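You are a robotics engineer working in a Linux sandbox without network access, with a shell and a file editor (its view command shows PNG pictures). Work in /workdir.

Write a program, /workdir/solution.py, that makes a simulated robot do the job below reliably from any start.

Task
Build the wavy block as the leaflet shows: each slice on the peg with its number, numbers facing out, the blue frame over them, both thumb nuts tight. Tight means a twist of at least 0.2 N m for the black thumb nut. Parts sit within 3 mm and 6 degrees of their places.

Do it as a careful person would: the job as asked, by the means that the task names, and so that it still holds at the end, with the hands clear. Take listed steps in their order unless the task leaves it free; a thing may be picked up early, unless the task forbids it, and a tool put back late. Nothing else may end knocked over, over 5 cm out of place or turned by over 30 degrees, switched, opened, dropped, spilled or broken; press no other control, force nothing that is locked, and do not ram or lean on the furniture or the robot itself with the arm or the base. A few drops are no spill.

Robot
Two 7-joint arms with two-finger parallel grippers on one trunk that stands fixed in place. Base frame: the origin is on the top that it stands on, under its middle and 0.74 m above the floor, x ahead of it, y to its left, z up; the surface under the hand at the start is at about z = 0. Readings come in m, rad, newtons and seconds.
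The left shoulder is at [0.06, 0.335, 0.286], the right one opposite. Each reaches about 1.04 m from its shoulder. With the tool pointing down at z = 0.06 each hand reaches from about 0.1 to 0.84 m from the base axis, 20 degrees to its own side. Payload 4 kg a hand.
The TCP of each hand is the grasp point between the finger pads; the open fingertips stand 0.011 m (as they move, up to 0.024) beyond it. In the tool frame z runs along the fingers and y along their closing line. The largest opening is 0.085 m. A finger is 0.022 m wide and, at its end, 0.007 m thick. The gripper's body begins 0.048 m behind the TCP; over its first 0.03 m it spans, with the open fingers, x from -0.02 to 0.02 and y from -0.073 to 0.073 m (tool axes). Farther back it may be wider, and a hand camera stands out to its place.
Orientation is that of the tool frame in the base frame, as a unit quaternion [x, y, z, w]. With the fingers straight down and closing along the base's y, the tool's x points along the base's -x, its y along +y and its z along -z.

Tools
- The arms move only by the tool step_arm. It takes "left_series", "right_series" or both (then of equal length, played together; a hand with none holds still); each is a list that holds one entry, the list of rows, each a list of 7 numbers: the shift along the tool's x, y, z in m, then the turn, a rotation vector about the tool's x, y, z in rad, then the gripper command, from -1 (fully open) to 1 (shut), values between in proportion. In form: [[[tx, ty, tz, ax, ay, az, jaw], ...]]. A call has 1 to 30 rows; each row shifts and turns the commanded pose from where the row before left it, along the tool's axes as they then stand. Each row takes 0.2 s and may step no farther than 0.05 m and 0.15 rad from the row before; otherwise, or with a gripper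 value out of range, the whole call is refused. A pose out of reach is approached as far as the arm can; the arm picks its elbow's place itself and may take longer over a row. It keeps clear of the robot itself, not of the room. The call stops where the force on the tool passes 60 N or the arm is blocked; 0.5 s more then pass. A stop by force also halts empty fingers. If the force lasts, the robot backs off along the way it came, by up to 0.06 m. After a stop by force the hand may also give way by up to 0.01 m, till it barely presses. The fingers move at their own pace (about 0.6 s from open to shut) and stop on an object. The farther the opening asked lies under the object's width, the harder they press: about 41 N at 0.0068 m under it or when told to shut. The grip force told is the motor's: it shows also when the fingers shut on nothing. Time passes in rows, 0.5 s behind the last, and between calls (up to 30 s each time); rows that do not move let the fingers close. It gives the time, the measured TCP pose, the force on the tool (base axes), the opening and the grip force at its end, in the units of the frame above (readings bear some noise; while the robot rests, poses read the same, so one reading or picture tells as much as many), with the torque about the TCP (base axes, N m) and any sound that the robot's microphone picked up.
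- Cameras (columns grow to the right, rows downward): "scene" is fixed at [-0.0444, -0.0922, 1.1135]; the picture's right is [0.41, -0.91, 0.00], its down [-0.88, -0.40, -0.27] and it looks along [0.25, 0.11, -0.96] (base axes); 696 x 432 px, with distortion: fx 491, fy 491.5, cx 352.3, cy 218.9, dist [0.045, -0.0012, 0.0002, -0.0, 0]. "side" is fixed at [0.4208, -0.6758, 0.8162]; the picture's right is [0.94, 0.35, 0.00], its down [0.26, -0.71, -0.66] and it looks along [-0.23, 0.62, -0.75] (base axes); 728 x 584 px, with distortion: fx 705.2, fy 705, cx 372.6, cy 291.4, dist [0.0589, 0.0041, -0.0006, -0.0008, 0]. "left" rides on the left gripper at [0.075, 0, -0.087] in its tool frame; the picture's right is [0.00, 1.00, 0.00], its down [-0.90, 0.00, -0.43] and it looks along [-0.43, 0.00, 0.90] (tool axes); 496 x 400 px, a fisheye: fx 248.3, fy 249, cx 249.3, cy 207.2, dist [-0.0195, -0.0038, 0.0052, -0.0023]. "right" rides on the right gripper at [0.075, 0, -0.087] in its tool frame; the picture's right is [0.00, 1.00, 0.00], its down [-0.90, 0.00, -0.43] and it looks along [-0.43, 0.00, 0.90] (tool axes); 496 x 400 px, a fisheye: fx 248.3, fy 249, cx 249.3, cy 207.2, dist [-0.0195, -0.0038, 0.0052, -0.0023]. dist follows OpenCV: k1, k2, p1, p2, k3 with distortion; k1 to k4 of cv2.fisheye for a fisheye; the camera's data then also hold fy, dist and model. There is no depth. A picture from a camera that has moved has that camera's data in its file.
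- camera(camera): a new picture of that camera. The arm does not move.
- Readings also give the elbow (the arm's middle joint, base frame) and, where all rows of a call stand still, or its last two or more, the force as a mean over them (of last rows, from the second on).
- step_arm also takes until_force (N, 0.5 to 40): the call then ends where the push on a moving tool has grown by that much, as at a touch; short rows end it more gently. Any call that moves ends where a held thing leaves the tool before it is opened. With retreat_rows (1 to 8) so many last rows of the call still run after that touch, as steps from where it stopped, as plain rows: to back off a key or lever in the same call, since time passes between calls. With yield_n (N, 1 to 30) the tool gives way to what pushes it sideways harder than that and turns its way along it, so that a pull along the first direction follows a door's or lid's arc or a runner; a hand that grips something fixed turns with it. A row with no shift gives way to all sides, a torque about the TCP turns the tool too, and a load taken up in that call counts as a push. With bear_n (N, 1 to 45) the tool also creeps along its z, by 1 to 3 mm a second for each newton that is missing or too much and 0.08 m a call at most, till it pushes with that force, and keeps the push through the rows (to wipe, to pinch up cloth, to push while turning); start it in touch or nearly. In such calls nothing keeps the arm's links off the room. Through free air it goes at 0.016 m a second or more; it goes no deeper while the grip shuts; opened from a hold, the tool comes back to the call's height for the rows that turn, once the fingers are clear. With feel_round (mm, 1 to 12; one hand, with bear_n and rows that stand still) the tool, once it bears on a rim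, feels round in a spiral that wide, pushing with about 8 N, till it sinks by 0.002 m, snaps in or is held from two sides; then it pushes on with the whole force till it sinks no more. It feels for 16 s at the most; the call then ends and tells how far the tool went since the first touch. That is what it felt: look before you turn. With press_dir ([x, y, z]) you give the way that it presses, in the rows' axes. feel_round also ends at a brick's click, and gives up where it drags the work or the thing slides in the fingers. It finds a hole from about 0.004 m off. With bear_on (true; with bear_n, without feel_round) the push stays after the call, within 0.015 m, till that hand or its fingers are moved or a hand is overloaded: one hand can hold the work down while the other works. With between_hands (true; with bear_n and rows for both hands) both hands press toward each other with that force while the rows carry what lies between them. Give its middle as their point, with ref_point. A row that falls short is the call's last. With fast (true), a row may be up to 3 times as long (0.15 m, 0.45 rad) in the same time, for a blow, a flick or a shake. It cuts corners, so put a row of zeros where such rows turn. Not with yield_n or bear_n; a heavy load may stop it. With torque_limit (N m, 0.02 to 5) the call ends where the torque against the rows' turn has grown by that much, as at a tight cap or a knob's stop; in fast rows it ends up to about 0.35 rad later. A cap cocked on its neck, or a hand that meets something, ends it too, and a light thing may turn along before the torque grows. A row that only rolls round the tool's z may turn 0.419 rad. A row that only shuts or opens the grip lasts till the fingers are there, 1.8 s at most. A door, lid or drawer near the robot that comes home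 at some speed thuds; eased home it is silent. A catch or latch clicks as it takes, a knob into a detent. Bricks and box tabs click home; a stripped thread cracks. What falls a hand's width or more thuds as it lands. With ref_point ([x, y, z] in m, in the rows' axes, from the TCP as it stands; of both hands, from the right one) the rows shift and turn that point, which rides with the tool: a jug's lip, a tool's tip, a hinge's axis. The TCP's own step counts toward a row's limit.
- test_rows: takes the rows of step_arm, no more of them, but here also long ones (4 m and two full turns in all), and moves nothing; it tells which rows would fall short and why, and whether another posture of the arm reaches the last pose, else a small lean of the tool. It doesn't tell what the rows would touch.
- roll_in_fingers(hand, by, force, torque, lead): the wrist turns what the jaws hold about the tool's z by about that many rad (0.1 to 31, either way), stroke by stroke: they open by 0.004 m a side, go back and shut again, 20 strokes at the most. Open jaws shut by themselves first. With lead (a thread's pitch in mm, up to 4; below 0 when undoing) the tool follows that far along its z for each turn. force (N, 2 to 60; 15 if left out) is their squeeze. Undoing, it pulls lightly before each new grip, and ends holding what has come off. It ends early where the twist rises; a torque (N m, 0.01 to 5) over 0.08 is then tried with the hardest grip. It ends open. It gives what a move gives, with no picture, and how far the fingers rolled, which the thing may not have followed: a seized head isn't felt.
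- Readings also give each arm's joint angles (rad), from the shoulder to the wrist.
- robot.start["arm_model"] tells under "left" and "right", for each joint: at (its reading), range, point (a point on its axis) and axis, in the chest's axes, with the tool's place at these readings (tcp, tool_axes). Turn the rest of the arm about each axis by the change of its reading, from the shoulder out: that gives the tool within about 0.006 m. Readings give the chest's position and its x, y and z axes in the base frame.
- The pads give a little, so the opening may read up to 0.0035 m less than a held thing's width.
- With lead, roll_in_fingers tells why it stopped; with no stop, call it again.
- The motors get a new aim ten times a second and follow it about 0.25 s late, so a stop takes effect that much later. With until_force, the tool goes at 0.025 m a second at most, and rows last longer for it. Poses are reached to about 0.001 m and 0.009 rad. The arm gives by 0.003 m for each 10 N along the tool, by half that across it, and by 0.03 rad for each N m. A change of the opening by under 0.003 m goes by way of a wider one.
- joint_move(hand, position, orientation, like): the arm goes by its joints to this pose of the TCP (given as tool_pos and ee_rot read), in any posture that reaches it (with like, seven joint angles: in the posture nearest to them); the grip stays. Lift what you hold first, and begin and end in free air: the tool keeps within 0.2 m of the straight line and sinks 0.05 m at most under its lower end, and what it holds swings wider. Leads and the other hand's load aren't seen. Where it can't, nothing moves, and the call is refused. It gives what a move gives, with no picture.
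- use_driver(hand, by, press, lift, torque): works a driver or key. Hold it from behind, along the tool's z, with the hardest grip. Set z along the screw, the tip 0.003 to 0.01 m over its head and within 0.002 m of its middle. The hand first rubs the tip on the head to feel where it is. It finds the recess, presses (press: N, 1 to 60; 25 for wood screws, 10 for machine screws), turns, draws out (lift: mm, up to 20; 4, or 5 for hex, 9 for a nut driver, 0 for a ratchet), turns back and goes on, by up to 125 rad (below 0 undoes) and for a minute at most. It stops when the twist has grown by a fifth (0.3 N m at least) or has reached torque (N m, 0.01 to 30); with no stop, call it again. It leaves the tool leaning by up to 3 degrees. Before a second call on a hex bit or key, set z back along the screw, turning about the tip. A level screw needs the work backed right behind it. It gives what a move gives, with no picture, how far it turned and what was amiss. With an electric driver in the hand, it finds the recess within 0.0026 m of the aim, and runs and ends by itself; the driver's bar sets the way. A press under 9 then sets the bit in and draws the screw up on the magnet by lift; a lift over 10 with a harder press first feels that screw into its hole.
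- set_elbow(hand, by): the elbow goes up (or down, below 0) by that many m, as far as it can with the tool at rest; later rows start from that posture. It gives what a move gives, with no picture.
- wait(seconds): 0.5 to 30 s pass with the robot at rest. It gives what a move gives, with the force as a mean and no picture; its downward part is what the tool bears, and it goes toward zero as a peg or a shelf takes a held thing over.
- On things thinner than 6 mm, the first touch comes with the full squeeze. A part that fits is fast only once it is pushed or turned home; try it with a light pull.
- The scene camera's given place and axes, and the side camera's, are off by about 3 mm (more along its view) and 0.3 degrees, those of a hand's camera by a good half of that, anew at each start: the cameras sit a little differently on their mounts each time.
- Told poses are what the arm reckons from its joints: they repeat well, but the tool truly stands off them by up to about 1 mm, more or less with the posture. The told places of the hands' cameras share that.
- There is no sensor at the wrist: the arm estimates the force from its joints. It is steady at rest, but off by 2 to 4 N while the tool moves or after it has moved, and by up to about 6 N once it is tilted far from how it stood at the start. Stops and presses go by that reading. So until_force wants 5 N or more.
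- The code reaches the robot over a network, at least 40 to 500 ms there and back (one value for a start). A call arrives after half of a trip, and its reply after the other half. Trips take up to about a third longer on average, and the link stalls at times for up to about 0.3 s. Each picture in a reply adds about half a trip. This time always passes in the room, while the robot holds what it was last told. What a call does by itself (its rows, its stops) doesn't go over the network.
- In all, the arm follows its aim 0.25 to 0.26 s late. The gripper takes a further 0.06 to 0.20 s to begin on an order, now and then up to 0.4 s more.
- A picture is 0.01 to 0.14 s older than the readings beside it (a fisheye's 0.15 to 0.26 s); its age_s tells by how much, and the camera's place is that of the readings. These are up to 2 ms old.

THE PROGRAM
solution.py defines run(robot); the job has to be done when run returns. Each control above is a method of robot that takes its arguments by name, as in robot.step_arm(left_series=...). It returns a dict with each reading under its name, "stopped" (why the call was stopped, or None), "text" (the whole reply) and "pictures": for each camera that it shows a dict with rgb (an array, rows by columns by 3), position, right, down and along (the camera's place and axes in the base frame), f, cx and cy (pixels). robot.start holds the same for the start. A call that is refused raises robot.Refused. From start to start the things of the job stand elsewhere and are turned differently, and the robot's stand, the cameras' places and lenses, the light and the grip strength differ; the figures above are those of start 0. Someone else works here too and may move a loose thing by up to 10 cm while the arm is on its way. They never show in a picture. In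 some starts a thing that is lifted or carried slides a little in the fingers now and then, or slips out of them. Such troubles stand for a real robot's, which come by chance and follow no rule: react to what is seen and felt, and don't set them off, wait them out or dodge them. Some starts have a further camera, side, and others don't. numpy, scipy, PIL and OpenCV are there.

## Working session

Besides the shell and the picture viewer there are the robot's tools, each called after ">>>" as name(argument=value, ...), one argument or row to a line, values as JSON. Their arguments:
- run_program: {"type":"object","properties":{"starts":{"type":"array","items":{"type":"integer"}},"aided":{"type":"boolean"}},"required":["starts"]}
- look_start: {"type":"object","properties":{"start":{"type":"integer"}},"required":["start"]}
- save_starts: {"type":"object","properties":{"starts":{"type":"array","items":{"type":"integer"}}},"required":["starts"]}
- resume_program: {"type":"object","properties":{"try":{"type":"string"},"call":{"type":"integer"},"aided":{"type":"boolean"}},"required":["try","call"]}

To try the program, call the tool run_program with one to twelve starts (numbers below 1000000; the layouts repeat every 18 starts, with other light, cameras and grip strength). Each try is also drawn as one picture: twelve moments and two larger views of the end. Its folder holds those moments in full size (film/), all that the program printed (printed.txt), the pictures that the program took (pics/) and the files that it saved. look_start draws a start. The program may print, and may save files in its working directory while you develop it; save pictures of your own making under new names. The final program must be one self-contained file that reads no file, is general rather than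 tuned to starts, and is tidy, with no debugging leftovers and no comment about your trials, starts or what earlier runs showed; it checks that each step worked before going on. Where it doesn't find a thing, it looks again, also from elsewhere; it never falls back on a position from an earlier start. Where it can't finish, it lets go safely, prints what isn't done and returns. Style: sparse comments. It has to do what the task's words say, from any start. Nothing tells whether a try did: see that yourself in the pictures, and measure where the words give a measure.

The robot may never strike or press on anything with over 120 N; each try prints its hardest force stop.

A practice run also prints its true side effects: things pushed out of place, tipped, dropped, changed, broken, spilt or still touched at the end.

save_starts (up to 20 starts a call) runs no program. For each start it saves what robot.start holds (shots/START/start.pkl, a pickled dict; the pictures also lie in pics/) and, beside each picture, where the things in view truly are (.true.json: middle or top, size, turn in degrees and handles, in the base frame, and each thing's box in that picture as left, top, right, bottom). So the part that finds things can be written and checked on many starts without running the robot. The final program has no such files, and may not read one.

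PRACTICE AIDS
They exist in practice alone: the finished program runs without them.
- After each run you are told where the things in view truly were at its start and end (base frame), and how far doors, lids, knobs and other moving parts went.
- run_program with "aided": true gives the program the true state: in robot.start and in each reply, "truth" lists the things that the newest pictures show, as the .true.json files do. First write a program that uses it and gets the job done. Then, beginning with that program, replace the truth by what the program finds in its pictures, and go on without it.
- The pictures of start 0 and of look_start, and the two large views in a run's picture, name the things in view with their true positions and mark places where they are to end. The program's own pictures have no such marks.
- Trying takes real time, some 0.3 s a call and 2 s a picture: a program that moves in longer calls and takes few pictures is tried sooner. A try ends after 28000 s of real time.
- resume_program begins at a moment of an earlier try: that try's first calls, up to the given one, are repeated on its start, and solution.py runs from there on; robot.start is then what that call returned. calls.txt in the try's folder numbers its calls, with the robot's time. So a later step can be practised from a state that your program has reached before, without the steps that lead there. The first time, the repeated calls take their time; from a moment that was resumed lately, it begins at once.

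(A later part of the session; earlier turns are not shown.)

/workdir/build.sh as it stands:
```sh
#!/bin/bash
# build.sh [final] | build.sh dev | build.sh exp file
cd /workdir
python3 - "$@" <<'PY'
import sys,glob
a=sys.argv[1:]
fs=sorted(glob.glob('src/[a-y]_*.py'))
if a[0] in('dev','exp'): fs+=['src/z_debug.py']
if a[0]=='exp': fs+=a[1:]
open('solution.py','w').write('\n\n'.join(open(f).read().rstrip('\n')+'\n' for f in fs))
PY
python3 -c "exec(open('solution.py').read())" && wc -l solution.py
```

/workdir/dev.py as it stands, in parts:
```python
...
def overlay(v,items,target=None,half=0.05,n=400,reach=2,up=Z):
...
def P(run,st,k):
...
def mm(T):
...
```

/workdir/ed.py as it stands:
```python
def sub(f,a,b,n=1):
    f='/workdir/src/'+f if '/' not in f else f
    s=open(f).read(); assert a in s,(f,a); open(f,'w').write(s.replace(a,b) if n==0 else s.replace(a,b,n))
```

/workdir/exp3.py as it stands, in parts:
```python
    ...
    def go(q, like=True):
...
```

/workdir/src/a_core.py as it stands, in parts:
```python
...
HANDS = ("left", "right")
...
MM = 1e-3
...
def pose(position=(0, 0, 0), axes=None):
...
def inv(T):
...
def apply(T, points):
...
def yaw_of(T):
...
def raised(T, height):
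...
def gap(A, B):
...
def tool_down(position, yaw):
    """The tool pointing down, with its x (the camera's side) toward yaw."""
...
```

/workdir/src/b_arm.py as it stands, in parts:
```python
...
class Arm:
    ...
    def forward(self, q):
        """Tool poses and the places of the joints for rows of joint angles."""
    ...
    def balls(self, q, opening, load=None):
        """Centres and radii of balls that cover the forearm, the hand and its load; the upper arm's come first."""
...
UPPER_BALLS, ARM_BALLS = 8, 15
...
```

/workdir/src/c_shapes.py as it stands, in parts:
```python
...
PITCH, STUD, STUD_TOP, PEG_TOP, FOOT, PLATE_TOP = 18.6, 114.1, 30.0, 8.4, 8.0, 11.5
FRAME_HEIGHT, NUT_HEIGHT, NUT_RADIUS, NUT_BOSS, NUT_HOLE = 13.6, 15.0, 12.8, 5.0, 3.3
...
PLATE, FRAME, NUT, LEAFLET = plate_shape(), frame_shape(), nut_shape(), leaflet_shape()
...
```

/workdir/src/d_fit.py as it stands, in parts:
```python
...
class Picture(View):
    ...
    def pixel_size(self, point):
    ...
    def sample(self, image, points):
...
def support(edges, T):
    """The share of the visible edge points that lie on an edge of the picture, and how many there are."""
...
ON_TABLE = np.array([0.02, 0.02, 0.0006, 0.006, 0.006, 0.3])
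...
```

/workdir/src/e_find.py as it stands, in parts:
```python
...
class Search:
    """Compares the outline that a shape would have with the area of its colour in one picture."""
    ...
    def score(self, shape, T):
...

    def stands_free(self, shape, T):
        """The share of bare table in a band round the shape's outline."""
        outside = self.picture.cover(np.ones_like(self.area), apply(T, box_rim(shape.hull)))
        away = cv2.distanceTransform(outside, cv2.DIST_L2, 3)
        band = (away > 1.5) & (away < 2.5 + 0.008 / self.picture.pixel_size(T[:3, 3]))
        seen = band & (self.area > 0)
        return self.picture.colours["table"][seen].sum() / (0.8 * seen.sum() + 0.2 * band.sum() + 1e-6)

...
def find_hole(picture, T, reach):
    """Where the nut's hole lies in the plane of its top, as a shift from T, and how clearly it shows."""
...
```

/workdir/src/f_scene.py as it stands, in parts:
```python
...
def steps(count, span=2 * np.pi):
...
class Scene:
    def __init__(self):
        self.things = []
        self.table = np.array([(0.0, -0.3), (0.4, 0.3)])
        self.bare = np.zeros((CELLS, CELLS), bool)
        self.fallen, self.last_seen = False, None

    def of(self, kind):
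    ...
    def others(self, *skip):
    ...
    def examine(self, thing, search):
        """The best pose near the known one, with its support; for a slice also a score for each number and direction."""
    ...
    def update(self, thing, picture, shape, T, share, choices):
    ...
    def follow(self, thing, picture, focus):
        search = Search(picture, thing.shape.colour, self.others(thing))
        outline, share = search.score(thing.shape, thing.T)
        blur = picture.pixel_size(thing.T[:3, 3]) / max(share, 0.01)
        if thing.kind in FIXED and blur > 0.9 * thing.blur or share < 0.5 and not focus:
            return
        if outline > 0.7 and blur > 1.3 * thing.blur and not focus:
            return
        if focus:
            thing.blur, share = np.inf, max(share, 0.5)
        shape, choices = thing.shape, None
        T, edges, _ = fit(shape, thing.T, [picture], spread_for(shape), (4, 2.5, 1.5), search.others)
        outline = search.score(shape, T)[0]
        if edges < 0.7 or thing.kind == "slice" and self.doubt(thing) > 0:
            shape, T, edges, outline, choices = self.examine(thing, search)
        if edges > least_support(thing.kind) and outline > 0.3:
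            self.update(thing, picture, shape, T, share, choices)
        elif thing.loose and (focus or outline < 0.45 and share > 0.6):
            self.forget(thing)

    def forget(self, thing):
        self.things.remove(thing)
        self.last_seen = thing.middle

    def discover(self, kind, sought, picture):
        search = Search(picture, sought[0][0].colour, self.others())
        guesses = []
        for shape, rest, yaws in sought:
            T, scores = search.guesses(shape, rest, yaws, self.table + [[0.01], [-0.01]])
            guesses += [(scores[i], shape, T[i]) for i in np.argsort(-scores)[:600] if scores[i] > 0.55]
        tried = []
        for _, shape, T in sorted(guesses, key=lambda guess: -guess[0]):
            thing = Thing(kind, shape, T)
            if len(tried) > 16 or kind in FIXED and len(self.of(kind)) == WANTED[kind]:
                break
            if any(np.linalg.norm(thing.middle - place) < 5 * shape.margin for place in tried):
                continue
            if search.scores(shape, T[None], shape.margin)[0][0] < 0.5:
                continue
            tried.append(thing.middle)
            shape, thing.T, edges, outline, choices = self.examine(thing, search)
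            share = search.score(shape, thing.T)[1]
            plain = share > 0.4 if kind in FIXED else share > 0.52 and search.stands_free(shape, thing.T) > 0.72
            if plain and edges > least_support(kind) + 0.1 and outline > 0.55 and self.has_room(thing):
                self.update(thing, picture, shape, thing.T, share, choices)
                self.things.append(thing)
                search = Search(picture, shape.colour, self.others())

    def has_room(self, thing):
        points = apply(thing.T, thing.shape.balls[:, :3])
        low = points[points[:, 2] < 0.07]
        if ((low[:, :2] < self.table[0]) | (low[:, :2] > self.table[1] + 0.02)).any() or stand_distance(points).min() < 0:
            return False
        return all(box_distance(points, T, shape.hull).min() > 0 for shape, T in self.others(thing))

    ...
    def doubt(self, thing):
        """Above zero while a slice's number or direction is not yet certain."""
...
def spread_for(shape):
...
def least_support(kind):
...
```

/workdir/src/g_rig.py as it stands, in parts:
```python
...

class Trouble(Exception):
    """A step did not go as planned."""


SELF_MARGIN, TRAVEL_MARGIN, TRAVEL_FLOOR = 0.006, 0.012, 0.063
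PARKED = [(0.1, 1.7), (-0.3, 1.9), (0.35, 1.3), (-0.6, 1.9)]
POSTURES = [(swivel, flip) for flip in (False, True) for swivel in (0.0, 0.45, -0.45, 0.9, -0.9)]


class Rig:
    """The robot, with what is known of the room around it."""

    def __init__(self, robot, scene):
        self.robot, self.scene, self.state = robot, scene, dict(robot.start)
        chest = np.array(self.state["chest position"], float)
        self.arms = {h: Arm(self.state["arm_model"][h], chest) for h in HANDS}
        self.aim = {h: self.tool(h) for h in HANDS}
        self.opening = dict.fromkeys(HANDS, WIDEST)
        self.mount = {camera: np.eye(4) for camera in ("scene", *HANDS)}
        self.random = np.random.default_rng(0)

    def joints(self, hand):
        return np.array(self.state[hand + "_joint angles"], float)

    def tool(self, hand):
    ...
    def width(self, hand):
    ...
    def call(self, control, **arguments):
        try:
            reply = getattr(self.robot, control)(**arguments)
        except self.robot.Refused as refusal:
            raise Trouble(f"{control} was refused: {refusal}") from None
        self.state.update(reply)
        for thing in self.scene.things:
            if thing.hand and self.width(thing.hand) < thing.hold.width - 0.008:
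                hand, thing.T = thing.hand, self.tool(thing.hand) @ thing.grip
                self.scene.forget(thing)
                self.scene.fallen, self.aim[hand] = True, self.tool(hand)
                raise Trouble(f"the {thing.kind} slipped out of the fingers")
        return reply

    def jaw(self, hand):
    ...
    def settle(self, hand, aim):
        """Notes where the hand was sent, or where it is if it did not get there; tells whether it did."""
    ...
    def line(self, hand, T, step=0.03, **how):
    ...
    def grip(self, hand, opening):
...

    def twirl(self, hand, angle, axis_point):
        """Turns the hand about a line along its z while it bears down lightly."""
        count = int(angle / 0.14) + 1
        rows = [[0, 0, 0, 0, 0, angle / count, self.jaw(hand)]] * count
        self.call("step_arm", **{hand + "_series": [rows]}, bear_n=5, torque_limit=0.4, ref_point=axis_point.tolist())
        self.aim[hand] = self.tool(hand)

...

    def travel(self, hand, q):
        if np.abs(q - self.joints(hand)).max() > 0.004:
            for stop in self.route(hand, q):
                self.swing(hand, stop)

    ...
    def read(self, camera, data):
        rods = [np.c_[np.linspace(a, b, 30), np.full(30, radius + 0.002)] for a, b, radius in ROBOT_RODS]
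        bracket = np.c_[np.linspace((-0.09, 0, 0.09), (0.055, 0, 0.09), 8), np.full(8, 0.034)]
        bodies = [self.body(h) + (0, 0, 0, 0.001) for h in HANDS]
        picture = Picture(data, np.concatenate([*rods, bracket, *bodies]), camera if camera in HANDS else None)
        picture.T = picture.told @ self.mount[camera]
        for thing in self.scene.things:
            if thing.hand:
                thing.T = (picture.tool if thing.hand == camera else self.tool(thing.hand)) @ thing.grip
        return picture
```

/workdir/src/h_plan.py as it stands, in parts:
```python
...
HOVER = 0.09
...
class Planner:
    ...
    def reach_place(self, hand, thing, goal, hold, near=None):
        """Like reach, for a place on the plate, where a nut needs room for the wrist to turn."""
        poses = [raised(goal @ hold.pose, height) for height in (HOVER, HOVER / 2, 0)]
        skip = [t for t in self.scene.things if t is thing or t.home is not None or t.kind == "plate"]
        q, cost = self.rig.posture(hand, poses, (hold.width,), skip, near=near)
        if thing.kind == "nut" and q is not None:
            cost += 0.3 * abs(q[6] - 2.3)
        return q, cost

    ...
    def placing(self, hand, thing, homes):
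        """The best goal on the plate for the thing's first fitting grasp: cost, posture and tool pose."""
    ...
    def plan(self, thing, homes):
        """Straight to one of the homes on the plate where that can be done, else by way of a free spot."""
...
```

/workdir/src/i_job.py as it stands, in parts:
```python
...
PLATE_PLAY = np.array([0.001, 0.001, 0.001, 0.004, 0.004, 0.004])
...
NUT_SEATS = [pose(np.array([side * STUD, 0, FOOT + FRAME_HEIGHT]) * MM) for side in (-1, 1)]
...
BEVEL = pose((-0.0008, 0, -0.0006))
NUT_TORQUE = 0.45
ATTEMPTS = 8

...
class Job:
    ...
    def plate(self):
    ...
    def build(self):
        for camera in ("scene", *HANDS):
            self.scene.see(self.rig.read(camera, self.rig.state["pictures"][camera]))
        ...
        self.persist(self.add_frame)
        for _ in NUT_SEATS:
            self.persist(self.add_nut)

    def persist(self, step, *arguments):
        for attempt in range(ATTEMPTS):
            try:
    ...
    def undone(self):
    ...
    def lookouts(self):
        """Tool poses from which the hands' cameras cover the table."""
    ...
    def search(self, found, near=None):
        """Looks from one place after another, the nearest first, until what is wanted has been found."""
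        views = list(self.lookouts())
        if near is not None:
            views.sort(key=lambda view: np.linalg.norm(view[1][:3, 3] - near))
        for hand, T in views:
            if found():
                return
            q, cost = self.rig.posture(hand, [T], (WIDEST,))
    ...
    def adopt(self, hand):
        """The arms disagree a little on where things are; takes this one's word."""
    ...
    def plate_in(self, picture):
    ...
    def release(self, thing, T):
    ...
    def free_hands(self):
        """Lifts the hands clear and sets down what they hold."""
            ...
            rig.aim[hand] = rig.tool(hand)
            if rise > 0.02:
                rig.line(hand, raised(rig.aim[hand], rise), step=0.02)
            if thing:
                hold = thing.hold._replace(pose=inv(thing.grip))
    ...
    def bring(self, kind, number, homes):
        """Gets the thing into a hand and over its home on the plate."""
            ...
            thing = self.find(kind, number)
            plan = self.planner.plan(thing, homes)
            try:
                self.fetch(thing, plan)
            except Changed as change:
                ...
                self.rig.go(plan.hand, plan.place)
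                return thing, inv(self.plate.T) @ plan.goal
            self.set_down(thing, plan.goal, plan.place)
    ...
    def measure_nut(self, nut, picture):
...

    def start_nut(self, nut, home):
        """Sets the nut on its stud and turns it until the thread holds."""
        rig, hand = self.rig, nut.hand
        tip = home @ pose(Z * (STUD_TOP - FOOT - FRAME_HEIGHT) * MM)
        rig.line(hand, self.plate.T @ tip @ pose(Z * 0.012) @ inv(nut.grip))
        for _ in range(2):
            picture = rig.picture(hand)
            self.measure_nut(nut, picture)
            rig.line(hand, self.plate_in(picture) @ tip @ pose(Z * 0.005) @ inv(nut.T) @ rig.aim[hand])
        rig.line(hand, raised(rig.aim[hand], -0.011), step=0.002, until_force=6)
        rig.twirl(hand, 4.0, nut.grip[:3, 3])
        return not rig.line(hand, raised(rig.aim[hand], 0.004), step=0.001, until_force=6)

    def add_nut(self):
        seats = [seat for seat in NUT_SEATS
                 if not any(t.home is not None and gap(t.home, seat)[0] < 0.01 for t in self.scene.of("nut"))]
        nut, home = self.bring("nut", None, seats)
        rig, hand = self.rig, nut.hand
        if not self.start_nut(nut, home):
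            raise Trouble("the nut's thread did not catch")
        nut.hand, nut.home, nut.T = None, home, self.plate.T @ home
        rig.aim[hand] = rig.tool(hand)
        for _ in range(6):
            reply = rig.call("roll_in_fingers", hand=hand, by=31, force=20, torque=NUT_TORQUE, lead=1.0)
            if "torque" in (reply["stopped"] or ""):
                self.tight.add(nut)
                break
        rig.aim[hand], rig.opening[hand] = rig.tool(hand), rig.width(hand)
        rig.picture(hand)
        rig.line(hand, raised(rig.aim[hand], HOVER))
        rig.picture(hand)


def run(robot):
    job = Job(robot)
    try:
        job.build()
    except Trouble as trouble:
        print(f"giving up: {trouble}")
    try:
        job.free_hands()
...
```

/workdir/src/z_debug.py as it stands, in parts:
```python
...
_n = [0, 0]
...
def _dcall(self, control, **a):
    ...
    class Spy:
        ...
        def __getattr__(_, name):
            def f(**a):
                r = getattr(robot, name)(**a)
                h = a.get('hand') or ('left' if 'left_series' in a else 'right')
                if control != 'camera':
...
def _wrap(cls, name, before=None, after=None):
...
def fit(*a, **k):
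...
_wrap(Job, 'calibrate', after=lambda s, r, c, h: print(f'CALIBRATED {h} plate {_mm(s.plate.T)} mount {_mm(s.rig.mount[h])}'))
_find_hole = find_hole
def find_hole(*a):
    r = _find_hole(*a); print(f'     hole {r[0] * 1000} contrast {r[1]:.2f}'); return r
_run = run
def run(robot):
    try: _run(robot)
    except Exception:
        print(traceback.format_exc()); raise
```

>>> resume_program(
  try="008_start5",
  call=97,
)

```text
start 5: the program ran to its end; ended at 279 s after 22 calls; force stops 0; side effects: wb slice is still touched; picture: runs/010_start5/film.png
truly, at the start (base frame, m): block slice middle [0.195, -0.002, 0.026], turned 95.0 degrees; block slice middle [0.195, 0.109, 0.022], turned -119.0 degrees; block slice middle [0.428, -0.32, 0.029], turned -25.0 degrees; block slice middle [0.277, 0.373, 0.034], turned -70.0 degrees; block slice middle [0.264, -0.336, 0.035], turned -140.0 degrees; block slice middle [0.376, -0.203, 0.034], turned -130.0 degrees; block slice middle [0.2, 0.324, 0.029], turned -98.0 degrees; block slice middle [0.166, 0.189, 0.027], turned -20.0 degrees; blue clamp frame middle [0.417, 0.086, 0.007], turned -91.0 degrees; black thumb nut middle [0.348, 0.352, 0.008], turned 146.0 degrees; black thumb nut middle [0.238, -0.268, 0.008], turned -34.0 degrees; leaflet middle [0.588, 0.018, 0.133], turned -89.0 degrees; filament spool middle [0.605, -0.41, 0.033], turned 90.0 degrees
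truly, at the end (base frame, m): block slice middle [0.29, 0.125, 0.038], turned -90.0 degrees; block slice middle [0.29, 0.106, 0.034], turned -90.0 degrees; block slice middle [0.29, 0.088, 0.041], turned -90.0 degrees; block slice middle [0.301, 0.228, 0.181], turned -179.0 degrees; block slice middle [0.264, -0.336, 0.035], turned -140.0 degrees; block slice middle [0.376, -0.203, 0.034], turned -130.0 degrees; block slice middle [0.2, 0.324, 0.029], turned -98.0 degrees; block slice middle [0.166, 0.189, 0.027], turned -20.0 degrees; blue clamp frame middle [0.417, 0.086, 0.007], turned -91.0 degrees; black thumb nut middle [0.348, 0.352, 0.008], turned 146.0 degrees; black thumb nut middle [0.238, -0.268, 0.008], turned -34.0 degrees; leaflet middle [0.588, 0.018, 0.133], turned -89.0 degrees
0.385 0.14 ] -> [1.15, 1.154, -0.023, 0.48, 0.058, 1.222, 0.374] [0.3863, 0.3849, 0.1394] None
ok [1.15 1.16 0.02 0.46 0.06 1.28 0.79] [0.399 0.367 0.138] -> [1.15, 1.161, 0.01, 0.463, 0.075, 1.276, 0.784] [0.3987, 0.3664, 0.1373] None
ok [1.15 1.17 0.02 0.44 0.12 1.34 1.19] [0.412 0.348 0.137] -> [1.14, 1.176, -0.014, 0.426, 0.148, 1.344, 1.183] [0.412, 0.3479, 0.1363] None
ok [1.14 1.18 0.01 0.42 0.18 1.39 1.59] [0.425 0.329 0.137] -> [1.133, 1.185, -0.035, 0.405, 0.222, 1.401, 1.585] [0.4249, 0.3283, 0.1372] None
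ok [1.13 1.19 0.   0.39 0.24 1.45 1.99] [0.438 0.309 0.14 ] -> [1.124, 1.197, -0.052, 0.379, 0.288, 1.463, 1.984] [0.4377, 0.3085, 0.139] None
REFUSED [ 1.18  1.12  0.06  0.56 -0.24  1.   -1.21] [0.343 0.453 0.162] it found no way there; nothing moved
ok [1.14 1.18 0.01 0.42 0.18 1.39 1.59] [0.425 0.329 0.137] -> [1.129, 1.178, -0.042, 0.424, 0.222, 1.388, 1.583] [0.4245, 0.3284, 0.1373] None
ok [1.15 1.17 0.02 0.44 0.12 1.34 1.19] [0.412 0.348 0.137] -> [1.141, 1.166, -0.021, 0.45, 0.159, 1.326, 1.182] [0.4114, 0.3478, 0.1369] None
ok [1.15 1.16 0.02 0.46 0.06 1.28 0.79] [0.399 0.367 0.138] -> [1.15, 1.161, -0.002, 0.463, 0.087, 1.276, 0.785] [0.3986, 0.3667, 0.1376] None
ok [1.16 1.15 0.03 0.48 0.   1.22 0.39] [0.386 0.385 0.14 ] -> [1.157, 1.157, 0.019, 0.471, 0.012, 1.229, 0.393] [0.3858, 0.3851, 0.1394] None
ok [ 1.17  1.15  0.04  0.5  -0.06  1.17 -0.01] [0.374 0.403 0.144] -> [1.166, 1.147, 0.044, 0.496, -0.066, 1.169, -0.007] [0.3742, 0.4029, 0.1427] None
ok [ 1.17  1.14  0.05  0.52 -0.12  1.11 -0.41] [0.363 0.42  0.149] -> [1.176, 1.133, 0.07, 0.529, -0.147, 1.105, -0.394] [0.3632, 0.4203, 0.1486] None
ok [ 1.18  1.13  0.06  0.54 -0.18  1.06 -0.81] [0.352 0.437 0.155] -> [1.18, 1.133, 0.052, 0.531, -0.169, 1.061, -0.812] [0.3521, 0.4374, 0.1543] None
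ok [ 1.18  1.12  0.06  0.56 -0.24  1.   -1.21] [0.343 0.453 0.162] -> [1.192, 1.119, 0.086, 0.559, -0.257, 1.004, -1.204] [0.3417, 0.4528, 0.162] None
ok [ 1.16  0.95  0.    0.56  0.    1.48 -1.2 ] [0.339 0.315 0.244] -> [1.162, 0.946, 0.005, 0.569, -0.003, 1.473, -1.199] [0.3393, 0.3146, 0.2436] None
REFUSED [1.16 0.95 0.   0.56 0.   1.48 2.  ] [0.339 0.315 0.244] it found no way there; nothing moved
ok [ 1.16  0.8   0.    1.    0.    1.34 -1.2 ] [0.302 0.228 0.198] -> [1.161, 0.803, -0.002, 0.995, 0.003, 1.344, -1.204] [0.3019, 0.2284, 0.1979] None
ok [1.16 0.8  0.   1.   0.   1.34 2.  ] [0.302 0.228 0.198] -> [1.147, 0.799, -0.03, 1.005, 0.021, 1.333, 1.988] [0.3023, 0.228, 0.1976] None
```

```bash
cd /workdir && cp -r src src_bak2 && grep -h "roll_in" runs/008_start4/printed.txt | cut -c1-260 | head; cat > e1.py <<'E'
from ed import sub
# ---- rig
sub('g_rig.py','''class Trouble(Exception):
    """A step did not go as planned."""

''','''class Trouble(Exception):
    """A step did not go as planned."""


class Refusal(Trouble):
    """The robot would not take a command."""


class OutOfTime(Exception):
    """The job has gone on for too long."""

''')
sub('g_rig.py','''        self.random = np.random.default_rng(0)

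    def joints''','''        self.random = np.random.default_rng(0)
        self.deadline = self.state["time_s"] + TIME_ALLOWED

    def joints''')
sub('g_rig.py','''SELF_MARGIN, TRAVEL''','''TIME_ALLOWED = 2400
SELF_MARGIN, TRAVEL''')
sub('g_rig.py','''        try:
            reply = getattr(self.robot, control)(**arguments)
        except self.robot.Refused as refusal:
            raise Trouble(f"{control} was refused: {refusal}") from None''','''        if self.state["time_s"] > self.deadline:
            self.deadline = np.inf
            raise OutOfTime("the job takes too long")
        try:
            reply = getattr(self.robot, control)(**arguments)
        except self.robot.Refused as refusal:
            raise Refusal(f"{control} was refused: {refusal}") from None''')
s=open('src/g_rig.py').read()
a=s.index('    def twirl('); b=s.index('    def travel(')
s=s[:a]+'''    def twirl(self, hand, axis_point):
        """Turns the hand clockwise about a line along its z, as far as the wrist allows, while it bears down lightly."""
        arm = self.arms[hand]
        count = min(30, int((arm.range[6, 1] - 0.3 - self.joints(hand)[6] * arm.signs[6]) / 0.14))
        rows = [[0, 0, 0, 0, 0, 0.14, self.jaw(hand)]] * max(count, 1)
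        self.call("step_arm", **{hand + "_series": [rows]}, bear_n=5, torque_limit=0.3, ref_point=axis_point.tolist())
        self.aim[hand] = self.tool(hand)

    def roll(self, hand, torque):
        """Screws on what is between the fingers for a while; tells how far, and whether the twist reached the torque."""
        reply = self.call("roll_in_fingers", hand=hand, by=31, force=20, torque=torque, lead=1.0)
        self.aim[hand], self.opening[hand] = self.tool(hand), self.width(hand)
        return reply.get("fingers rolled", 0.0), "torque" in (reply["stopped"] or "")

    def swing(self, hand, q):
        """Goes to the posture in one joint move, or in halves where that would stray or is refused."""
        start = self.joints(hand)
        path = self.arms[hand].forward(np.linspace(start, q, 21))[0]
        points, T = path[:, :3, 3], path[-1]
        if (np.linalg.norm(points - np.linspace(points[0], points[-1], 21), axis=1).max() < 0.14
                and points[:, 2].min() > min(points[0, 2], points[-1, 2]) - 0.035):
            try:
                self.call("joint_move", hand=hand, position=T[:3, 3].tolist(), like=q.tolist(),
                          orientation=Rotation.from_matrix(T[:3, :3]).as_quat().tolist())
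                if not self.settle(hand, T):
                    raise Trouble(f"the {hand} arm stopped on its way: {self.state['stopped']}")
                return
            except Refusal:
                if np.abs(q - start).max() < 0.3:
                    raise
        self.swing(hand, (start + q) / 2)
        self.swing(hand, q)

'''+s[b:]
open('src/g_rig.py','w').write(s)
sub('g_rig.py','''        bodies = [self.body(h) + (0, 0, 0, 0.001) for h in HANDS]
''','''        bodies = [self.body(hand) for hand in HANDS]
        for hand, body in zip(HANDS, bodies):
            body[:, 3] += np.where((np.arange(len(body)) < ARM_BALLS) | (hand != camera), 0.014, 0.001)
''')
# ---- plan
sub('h_plan.py','''cost += 0.3 * abs(q[6] - 2.3)''','''cost += 0.4 * abs(q[6] * self.rig.arms[hand].signs[6] + 2.3)''')
# ---- scene
sub('f_scene.py','''        shape, choices = thing.shape, None
        T, edges, _ = fit(shape, thing.T, [picture], spread_for(shape), (4, 2.5, 1.5), search.others)
        outline = search.score(shape, T)[0]
        if edges < 0.7 or thing.kind == "slice" and self.doubt(thing) > 0:
            shape, T, edges, outline, choices = self.examine(thing, search)
        if edges > least_support(thing.kind) and outline > 0.3:
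            self.update(thing, picture, shape, T, share, choices)
        elif thing.loose and (focus or outline < 0.45 and share > 0.6):
            self.forget(thing)
''','''        shape, choices = thing.shape, None
        T, edges, _ = fit(shape, thing.T, [picture], spread_for(shape), (4, 2.5, 1.5), search.others)
        outline = search.score(shape, T)[0]
        if edges < 0.7 or thing.kind == "slice" and self.doubt(thing) > 0:
            closer = self.examine(thing, search)
            if closer[2] > edges - 0.1:
                shape, T, edges, outline, choices = closer
        if edges > least_support(thing.kind) and outline > 0.3 or edges > 0.6:
            self.update(thing, picture, shape, T, share, choices)
        elif thing.loose and (focus or share > 0.6 and thing.kind != "nut" and search.bare(thing.shape, thing.T) > 0.6):
            self.forget(thing)
            self.vacated.append(thing)
''')
sub('f_scene.py','''        self.fallen, self.last_seen = False, None
''','''        self.fallen, self.last_seen, self.vacated = False, None, []
''')
sub('f_scene.py','''            if plain and edges > least_support(kind) + 0.1 and outline > 0.55 and self.has_room(thing):
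''','''            plain &= edges > least_support(kind) + 0.1 and outline > 0.55
            if plain and self.has_room(thing) and not self.phantom(thing, picture):
''')
sub('f_scene.py','''    def has_room(self, thing):''','''    def phantom(self, thing, picture):
        """Whether a thing seen from afar stands where closer looks have found none."""
        alike = [t for t in self.vacated if t.kind == thing.kind and np.linalg.norm(t.middle - thing.middle) < 0.02]
        return len(alike) > 1 and picture.pixel_size(thing.middle) > 0.0012

    def has_room(self, thing):''')
sub('e_find.py','''    def stands_free(self''','''    def bare(self, shape, T):
        """The share of bare table where the shape would stand."""
        points = apply(T, shape.balls[:, :3])
        seen = self.picture.sample(self.area, points)
        return (self.picture.sample(self.picture.colours["table"], points) * seen).sum() / (seen.sum() + 1)

    def stands_free(self''')
# ---- job
sub('i_job.py','''            plan = self.planner.plan(thing, homes)
            try:''','''            plan = self.planner.plan(thing, homes)
            home = inv(self.plate.T) @ plan.goal
            try:''')
sub('i_job.py','''return thing, inv(self.plate.T) @ plan.goal''','''return thing, home''')
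s=open('src/i_job.py').read()
a=s.index('    def start_nut(')
s=s[:a]+'''    def start_nut(self, nut, home):
        """Sets the nut on its stud, turns it and tells whether the thread holds against a light pull."""
        rig, hand = self.rig, nut.hand
        tip = home @ pose(Z * (STUD_TOP - FOOT - FRAME_HEIGHT) * MM)
        rig.line(hand, self.plate.T @ tip @ pose(Z * 0.022) @ inv(nut.grip))
        for height in (0.012, 0.005):
            picture = rig.picture(hand)
            self.measure_nut(nut, picture)
            over = self.plate_in(picture) @ tip @ pose(Z * height) @ inv(nut.T) @ rig.aim[hand]
            if not rig.line(hand, over, step=0.005, until_force=8):
                raise Trouble("the nut meets something over the stud")
        rig.line(hand, raised(rig.aim[hand], -0.011), step=0.002, until_force=6)
        rig.twirl(hand, nut.grip[:3, 3])
        level = rig.tool(hand)[2, 3]
        rig.line(hand, raised(rig.aim[hand], 0.007), step=0.001, until_force=7)
        return rig.tool(hand)[2, 3] < level + 0.003

    def tighten(self, nut, hand):
        rig, seat = self.rig, self.plate.T @ nut.home
        rig.grip(hand, NUT_OPENING)
        for _ in range(7):
            rig.line(hand, tool_down(apply(seat, Z * NUT_STANDOFF), yaw_of(rig.tool(hand))), step=0.005, until_force=10)
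            if rig.roll(hand, NUT_TORQUE)[1]:
                break
        else:
            raise Trouble("the nut does not get tight")
        rig.line(hand, raised(rig.aim[hand], 0.05))
        if self.nut_height(nut, rig.picture(hand)) > 0.003:
            raise Trouble("the nut jams above the frame")
        self.tight.add(nut)

    def nut_height(self, nut, picture):
        """How far the nut on a stud stands above the frame."""
        seat, heights = self.plate_in(picture) @ nut.home, np.arange(-0.002, 0.011, 0.0005)
        return heights[np.argmax([find_hole(picture, raised(seat, h), (0.0003, 0.0003))[1] for h in heights])]

    def add_nut(self):
        seats = [seat for seat in NUT_SEATS
                 if not any(t.home is not None and gap(t.home, seat)[0] < 0.01 for t in self.scene.of("nut"))]
        nut, home = self.bring("nut", None, seats)
        hand = nut.hand
        if not self.start_nut(nut, home):
            raise Trouble("the nut's thread did not catch")
        nut.hand, nut.home, nut.T = None, home, self.plate.T @ home
        self.tighten(nut, hand)
        self.rig.line(hand, raised(self.rig.aim[hand], HOVER))


def run(robot):
    job = Job(robot)
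    try:
        job.build()
    except (Trouble, OutOfTime) as trouble:
        print(f"giving up: {trouble}")
    try:
        job.free_hands()
    except (Trouble, OutOfTime) as trouble:
        print(f"the hands could not be cleared: {trouble}")
    print("not done: " + ", ".join(job.undone()) if job.undone() else "the block is built")
'''
open('src/i_job.py','w').write(s)
sub('i_job.py','''NUT_TORQUE = 0.45
''','''NUT_TORQUE, NUT_OPENING, NUT_STANDOFF = 0.4, 0.034, 0.031
''')
E
python3 e1.py && cat > t25.py <<'E'
from dev import *
def scene_of(p):
    sc=Scene(); sc.things=p.things; sc.table=p.rec['table']; return sc
def near(sc,xy): return min(sc.things,key=lambda t:np.linalg.norm(t.T[:2,3]-xy))
for st,k,xy,focus in ((6,42,(.188,.129),1),(6,45,(.188,.129),1),(6,49,(.188,.129),1),(1,93,(.401,.233),0),(3,51,(.434,.151),0),(1,72,(.291,-.148),1)):
    p=P(8,st,k); sc=scene_of(p); t=near(sc,xy); T=t.T
    s=Search(p,t.shape.colour,sc.others(t)); d=fit(t.shape,t.T,[p],ON_TABLE,(4,2.5,1.5),s.others)[1]
    sc.follow(t,p,focus); print(st,k,t.kind,t in sc.things,mm(inv(T)@t.T),'direct %.2f bare %.2f'%(d,s.bare(t.shape,T)))
ims=[]
for st,k in ((0,125),(0,126),(0,131)):
    p=P(8,st,k); sc=scene_of(p); plate=sc.of('plate')[0]
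    T,s,_=fit(PLATE,plate.T,[p],PLATE_PLAY,(3,2,1.5),sc.others(plate))
    nut=[t for t in sc.of('nut') if t.home is not None][0]
    hs=np.arange(-0.004,0.011,0.001)
    print(st,k,s,np.round([find_hole(p,raised(T@nut.home,h),(0.0003,0.0003))[1] for h in hs],2))
    print('   ',np.round([support([p.edges(NUT,raised(T@nut.home,h),1.5)],raised(T@nut.home,h))[0] for h in hs],2))
    ims.append(overlay(p,[(NUT,T@nut.home)],target=apply(T@nut.home,Z*.01),half=0.04,n=450))
cv2.imwrite('v/a.png',np.hstack(ims))
E
python3 t25.py
```

```text
   #273 627.8 roll_in_fingers right {'by': 31, 'force': 20, 'torque': 0.45, 'lead': 1.0} p=[0.2898, -0.0539, 0.065] F=[0.4, -0.6, -1.2] w=0.038 q7=-3.053  {'fingers rolled': 14.835, 'strokes': 6}
   #274 699.4 roll_in_fingers right {'by': 31, 'force': 20, 'torque': 0.45, 'lead': 1.0} p=[0.2908, -0.0537, 0.0628] F=[-1.5, -1.6, -0.2] w=0.038 q7=-2.967  {'fingers rolled': 15.533, 'strokes': 6}
   #275 766.1 roll_in_fingers right {'by': 31, 'force': 20, 'torque': 0.45, 'lead': 1.0} p=[0.2897, -0.0535, 0.06] F=[-0.8, -1.5, -0.6] w=0.0383 q7=-1.503 the twist at the wrist rose to the torque asked for {'fingers rolled': 10.996, 'strokes': 6}
6 42 slice True [-0.8 0.7 0.1 | 0.1 0.0 0.2] direct 0.66 bare 0.00
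6 45 slice True [-0.7 0.8 0.6 | -0.0 -0.1 0.3] direct 0.67 bare 0.00
6 49 slice True [0.8 -0.6 0.1 | -0.0 -0.0 -0.2] direct 0.62 bare 0.00
1 93 slice True [0.0 0.0 0.0 | 0.0 0.0 0.0] direct 0.42 bare 0.00
3 51 slice True [0.0 0.0 0.0 | 0.0 0.0 0.0] direct 0.38 bare 0.00
1 72 slice True [2.1 -0.1 -0.0 | 0.1 -0.1 0.4] direct 0.74 bare 0.00
0 125 0.9195186747995344 [ 0.27  0.5   0.77  0.98  1.03  0.98  0.76  0.5   0.25  0.06 -0.08 -0.03  0.22  0.42  0.45]
    [0.   0.01 0.03 0.11 0.21 0.06 0.04 0.01 0.04 0.02 0.02 0.03 0.03 0.03 0.06]
0 126 0.9635453796856617 [ 1.12  1.24  1.32  1.34  1.33  1.32  1.26  1.17  1.03  0.86  0.67  0.48  0.29  0.12 -0.03]
    [0.32 0.43 0.55 0.62 0.59 0.52 0.44 0.37 0.28 0.23 0.2  0.18 0.16 0.15 0.14]
0 131 0.8163066833680601 [0.09 0.22 0.25 0.24 0.25 0.27 0.27 0.27 0.24 0.2  0.16 0.11 0.06 0.03 0.05]
    [0.1 0.1 0.  0.  0.  0.  0.  0.  0.  0.  0.  0.  0.  0.  0. ]
```

View /workdir/v/a.png

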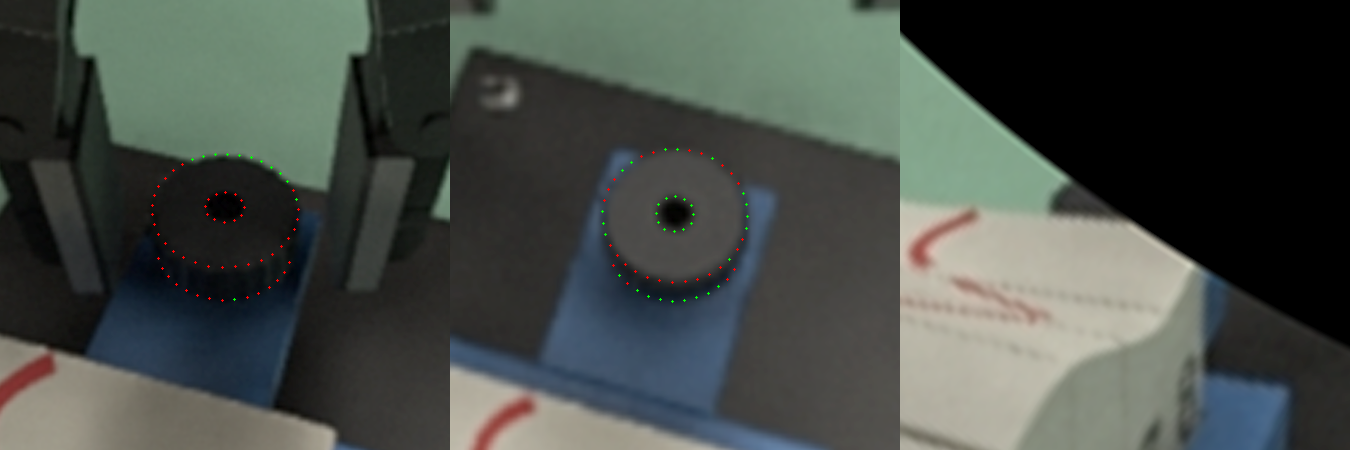

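```bash
cd /workdir && cat > e2.py <<'E'
from ed import sub
sub('i_job.py','''        rig.line(hand, raised(rig.aim[hand], 0.05))
        if self.nut_height(nut, rig.picture(hand)) > 0.003:
            raise Trouble("the nut jams above the frame")
        self.tight.add(nut)
''','''        if self.nut_height(nut, rig.picture(hand)) > 0.0025:
            raise Trouble("the nut jams above the frame")
        self.tight.add(nut)
        rig.line(hand, raised(rig.aim[hand], HOVER))
''')
s=open('src/i_job.py').read()
a=s.index('    def add_nut('); b=s.index('def run(')
s=s[:a]+'''    def add_nut(self):
        started = [t for t in self.scene.of("nut") if t.home is not None]
        nut = next((t for t in started if t not in self.tight), None)
        if nut is None:
            nut, home = self.bring("nut", None, [s for s in NUT_SEATS if all(gap(t.home, s)[0] > 0.01 for t in started)])
            hand = nut.hand
            if not self.start_nut(nut, home):
                raise Trouble("the nut's thread did not catch")
            nut.hand, nut.home, nut.T = None, home, self.plate.T @ home
        else:
            placings = {hand: self.planner.placing(hand, nut, [nut.home]) for hand in HANDS}
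            hand = min(HANDS, key=lambda h: placings[h][0])
            self.adopt(hand)
            self.rig.go(hand, placings[hand][1], NUT_OPENING)
        self.tighten(nut, hand)


'''+s[b:]
open('src/i_job.py','w').write(s)
sub('i_job.py','''        views = list(self.lookouts())
        if near is not None:
            views.sort(key=lambda view: np.linalg.norm(view[1][:3, 3] - near))
''','''        views = list(self.lookouts())
        if near is not None:
            views.sort(key=lambda view: np.linalg.norm(view[1][:3, 3] - near))
            hand = views[0][0]
            views[:0] = [(hand, tool_down((*near[:2], 0.17), yaw_of(self.rig.tool(hand)) + yaw)) for yaw in steps(2)]
''')
sub('i_job.py','''            if rise > 0.02:
                rig.line(hand, raised(rig.aim[hand], rise), step=0.02)
            if thing:''','''            if rise > 0.02 and not rig.line(hand, raised(rig.aim[hand], rise), step=0.02, until_force=15) and thing:
                self.release(thing, rig.tool(hand) @ thing.grip)
            elif thing:''')
sub('i_job.py','''        for _ in NUT_SEATS:
            self.persist(self.add_nut)
''','''        for _ in NUT_SEATS:
            self.persist(self.add_nut)
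        for hand in HANDS:
            self.rig.line(hand, raised(self.rig.aim[hand], max(0.22 - self.rig.tool(hand)[2, 3], 0)))
''')
sub('z_debug.py','''_find_hole = find_hole
def find_hole(*a):
    r = _find_hole(*a); print(f'     hole {r[0] * 1000} contrast {r[1]:.2f}'); return r
''','''_find_hole = find_hole
def find_hole(*a):
    r = _find_hole(*a)
    if a[2][0] > 0.001: print(f'     hole {r[0] * 1000} contrast {r[1]:.2f}')
    return r
_wrap(Job, 'nut_height', after=lambda s, r, c, *a: print(f'NUT HEIGHT {r * 1000:.1f}'))
def _swung(s, r, c, h, q):
    if np.abs(s.joints(h) - q).max() > 0.25: print('     OTHER POSTURE', q, s.joints(h))
_wrap(Rig, 'swing', after=_swung)
''')
sub('z_debug.py','''                r = getattr(robot, name)(**a)
''','''                try: r = getattr(robot, name)(**a)
                except robot.Refused as e:
                    print(f'   REFUSED {name} {e}'); _n[1] -= 1; raise
''')
E
python3 e2.py && ./build.sh dev && rm -f runs/008_start[134]/p*.pkl.bak; find runs/008_start1 runs/008_start4 -name 'p*.pkl' | awk -F'/p' '{n=$2+0; if (n>130) print}' | xargs rm -f; rm -rf runs/008_start1/pics runs/008_start4/pics; du -sh runs; df -h /workdir | tail -1
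```

```text
1831 solution.py
1.1G	runs
/dev/vda        252G  2.6G   79G   4% /
```

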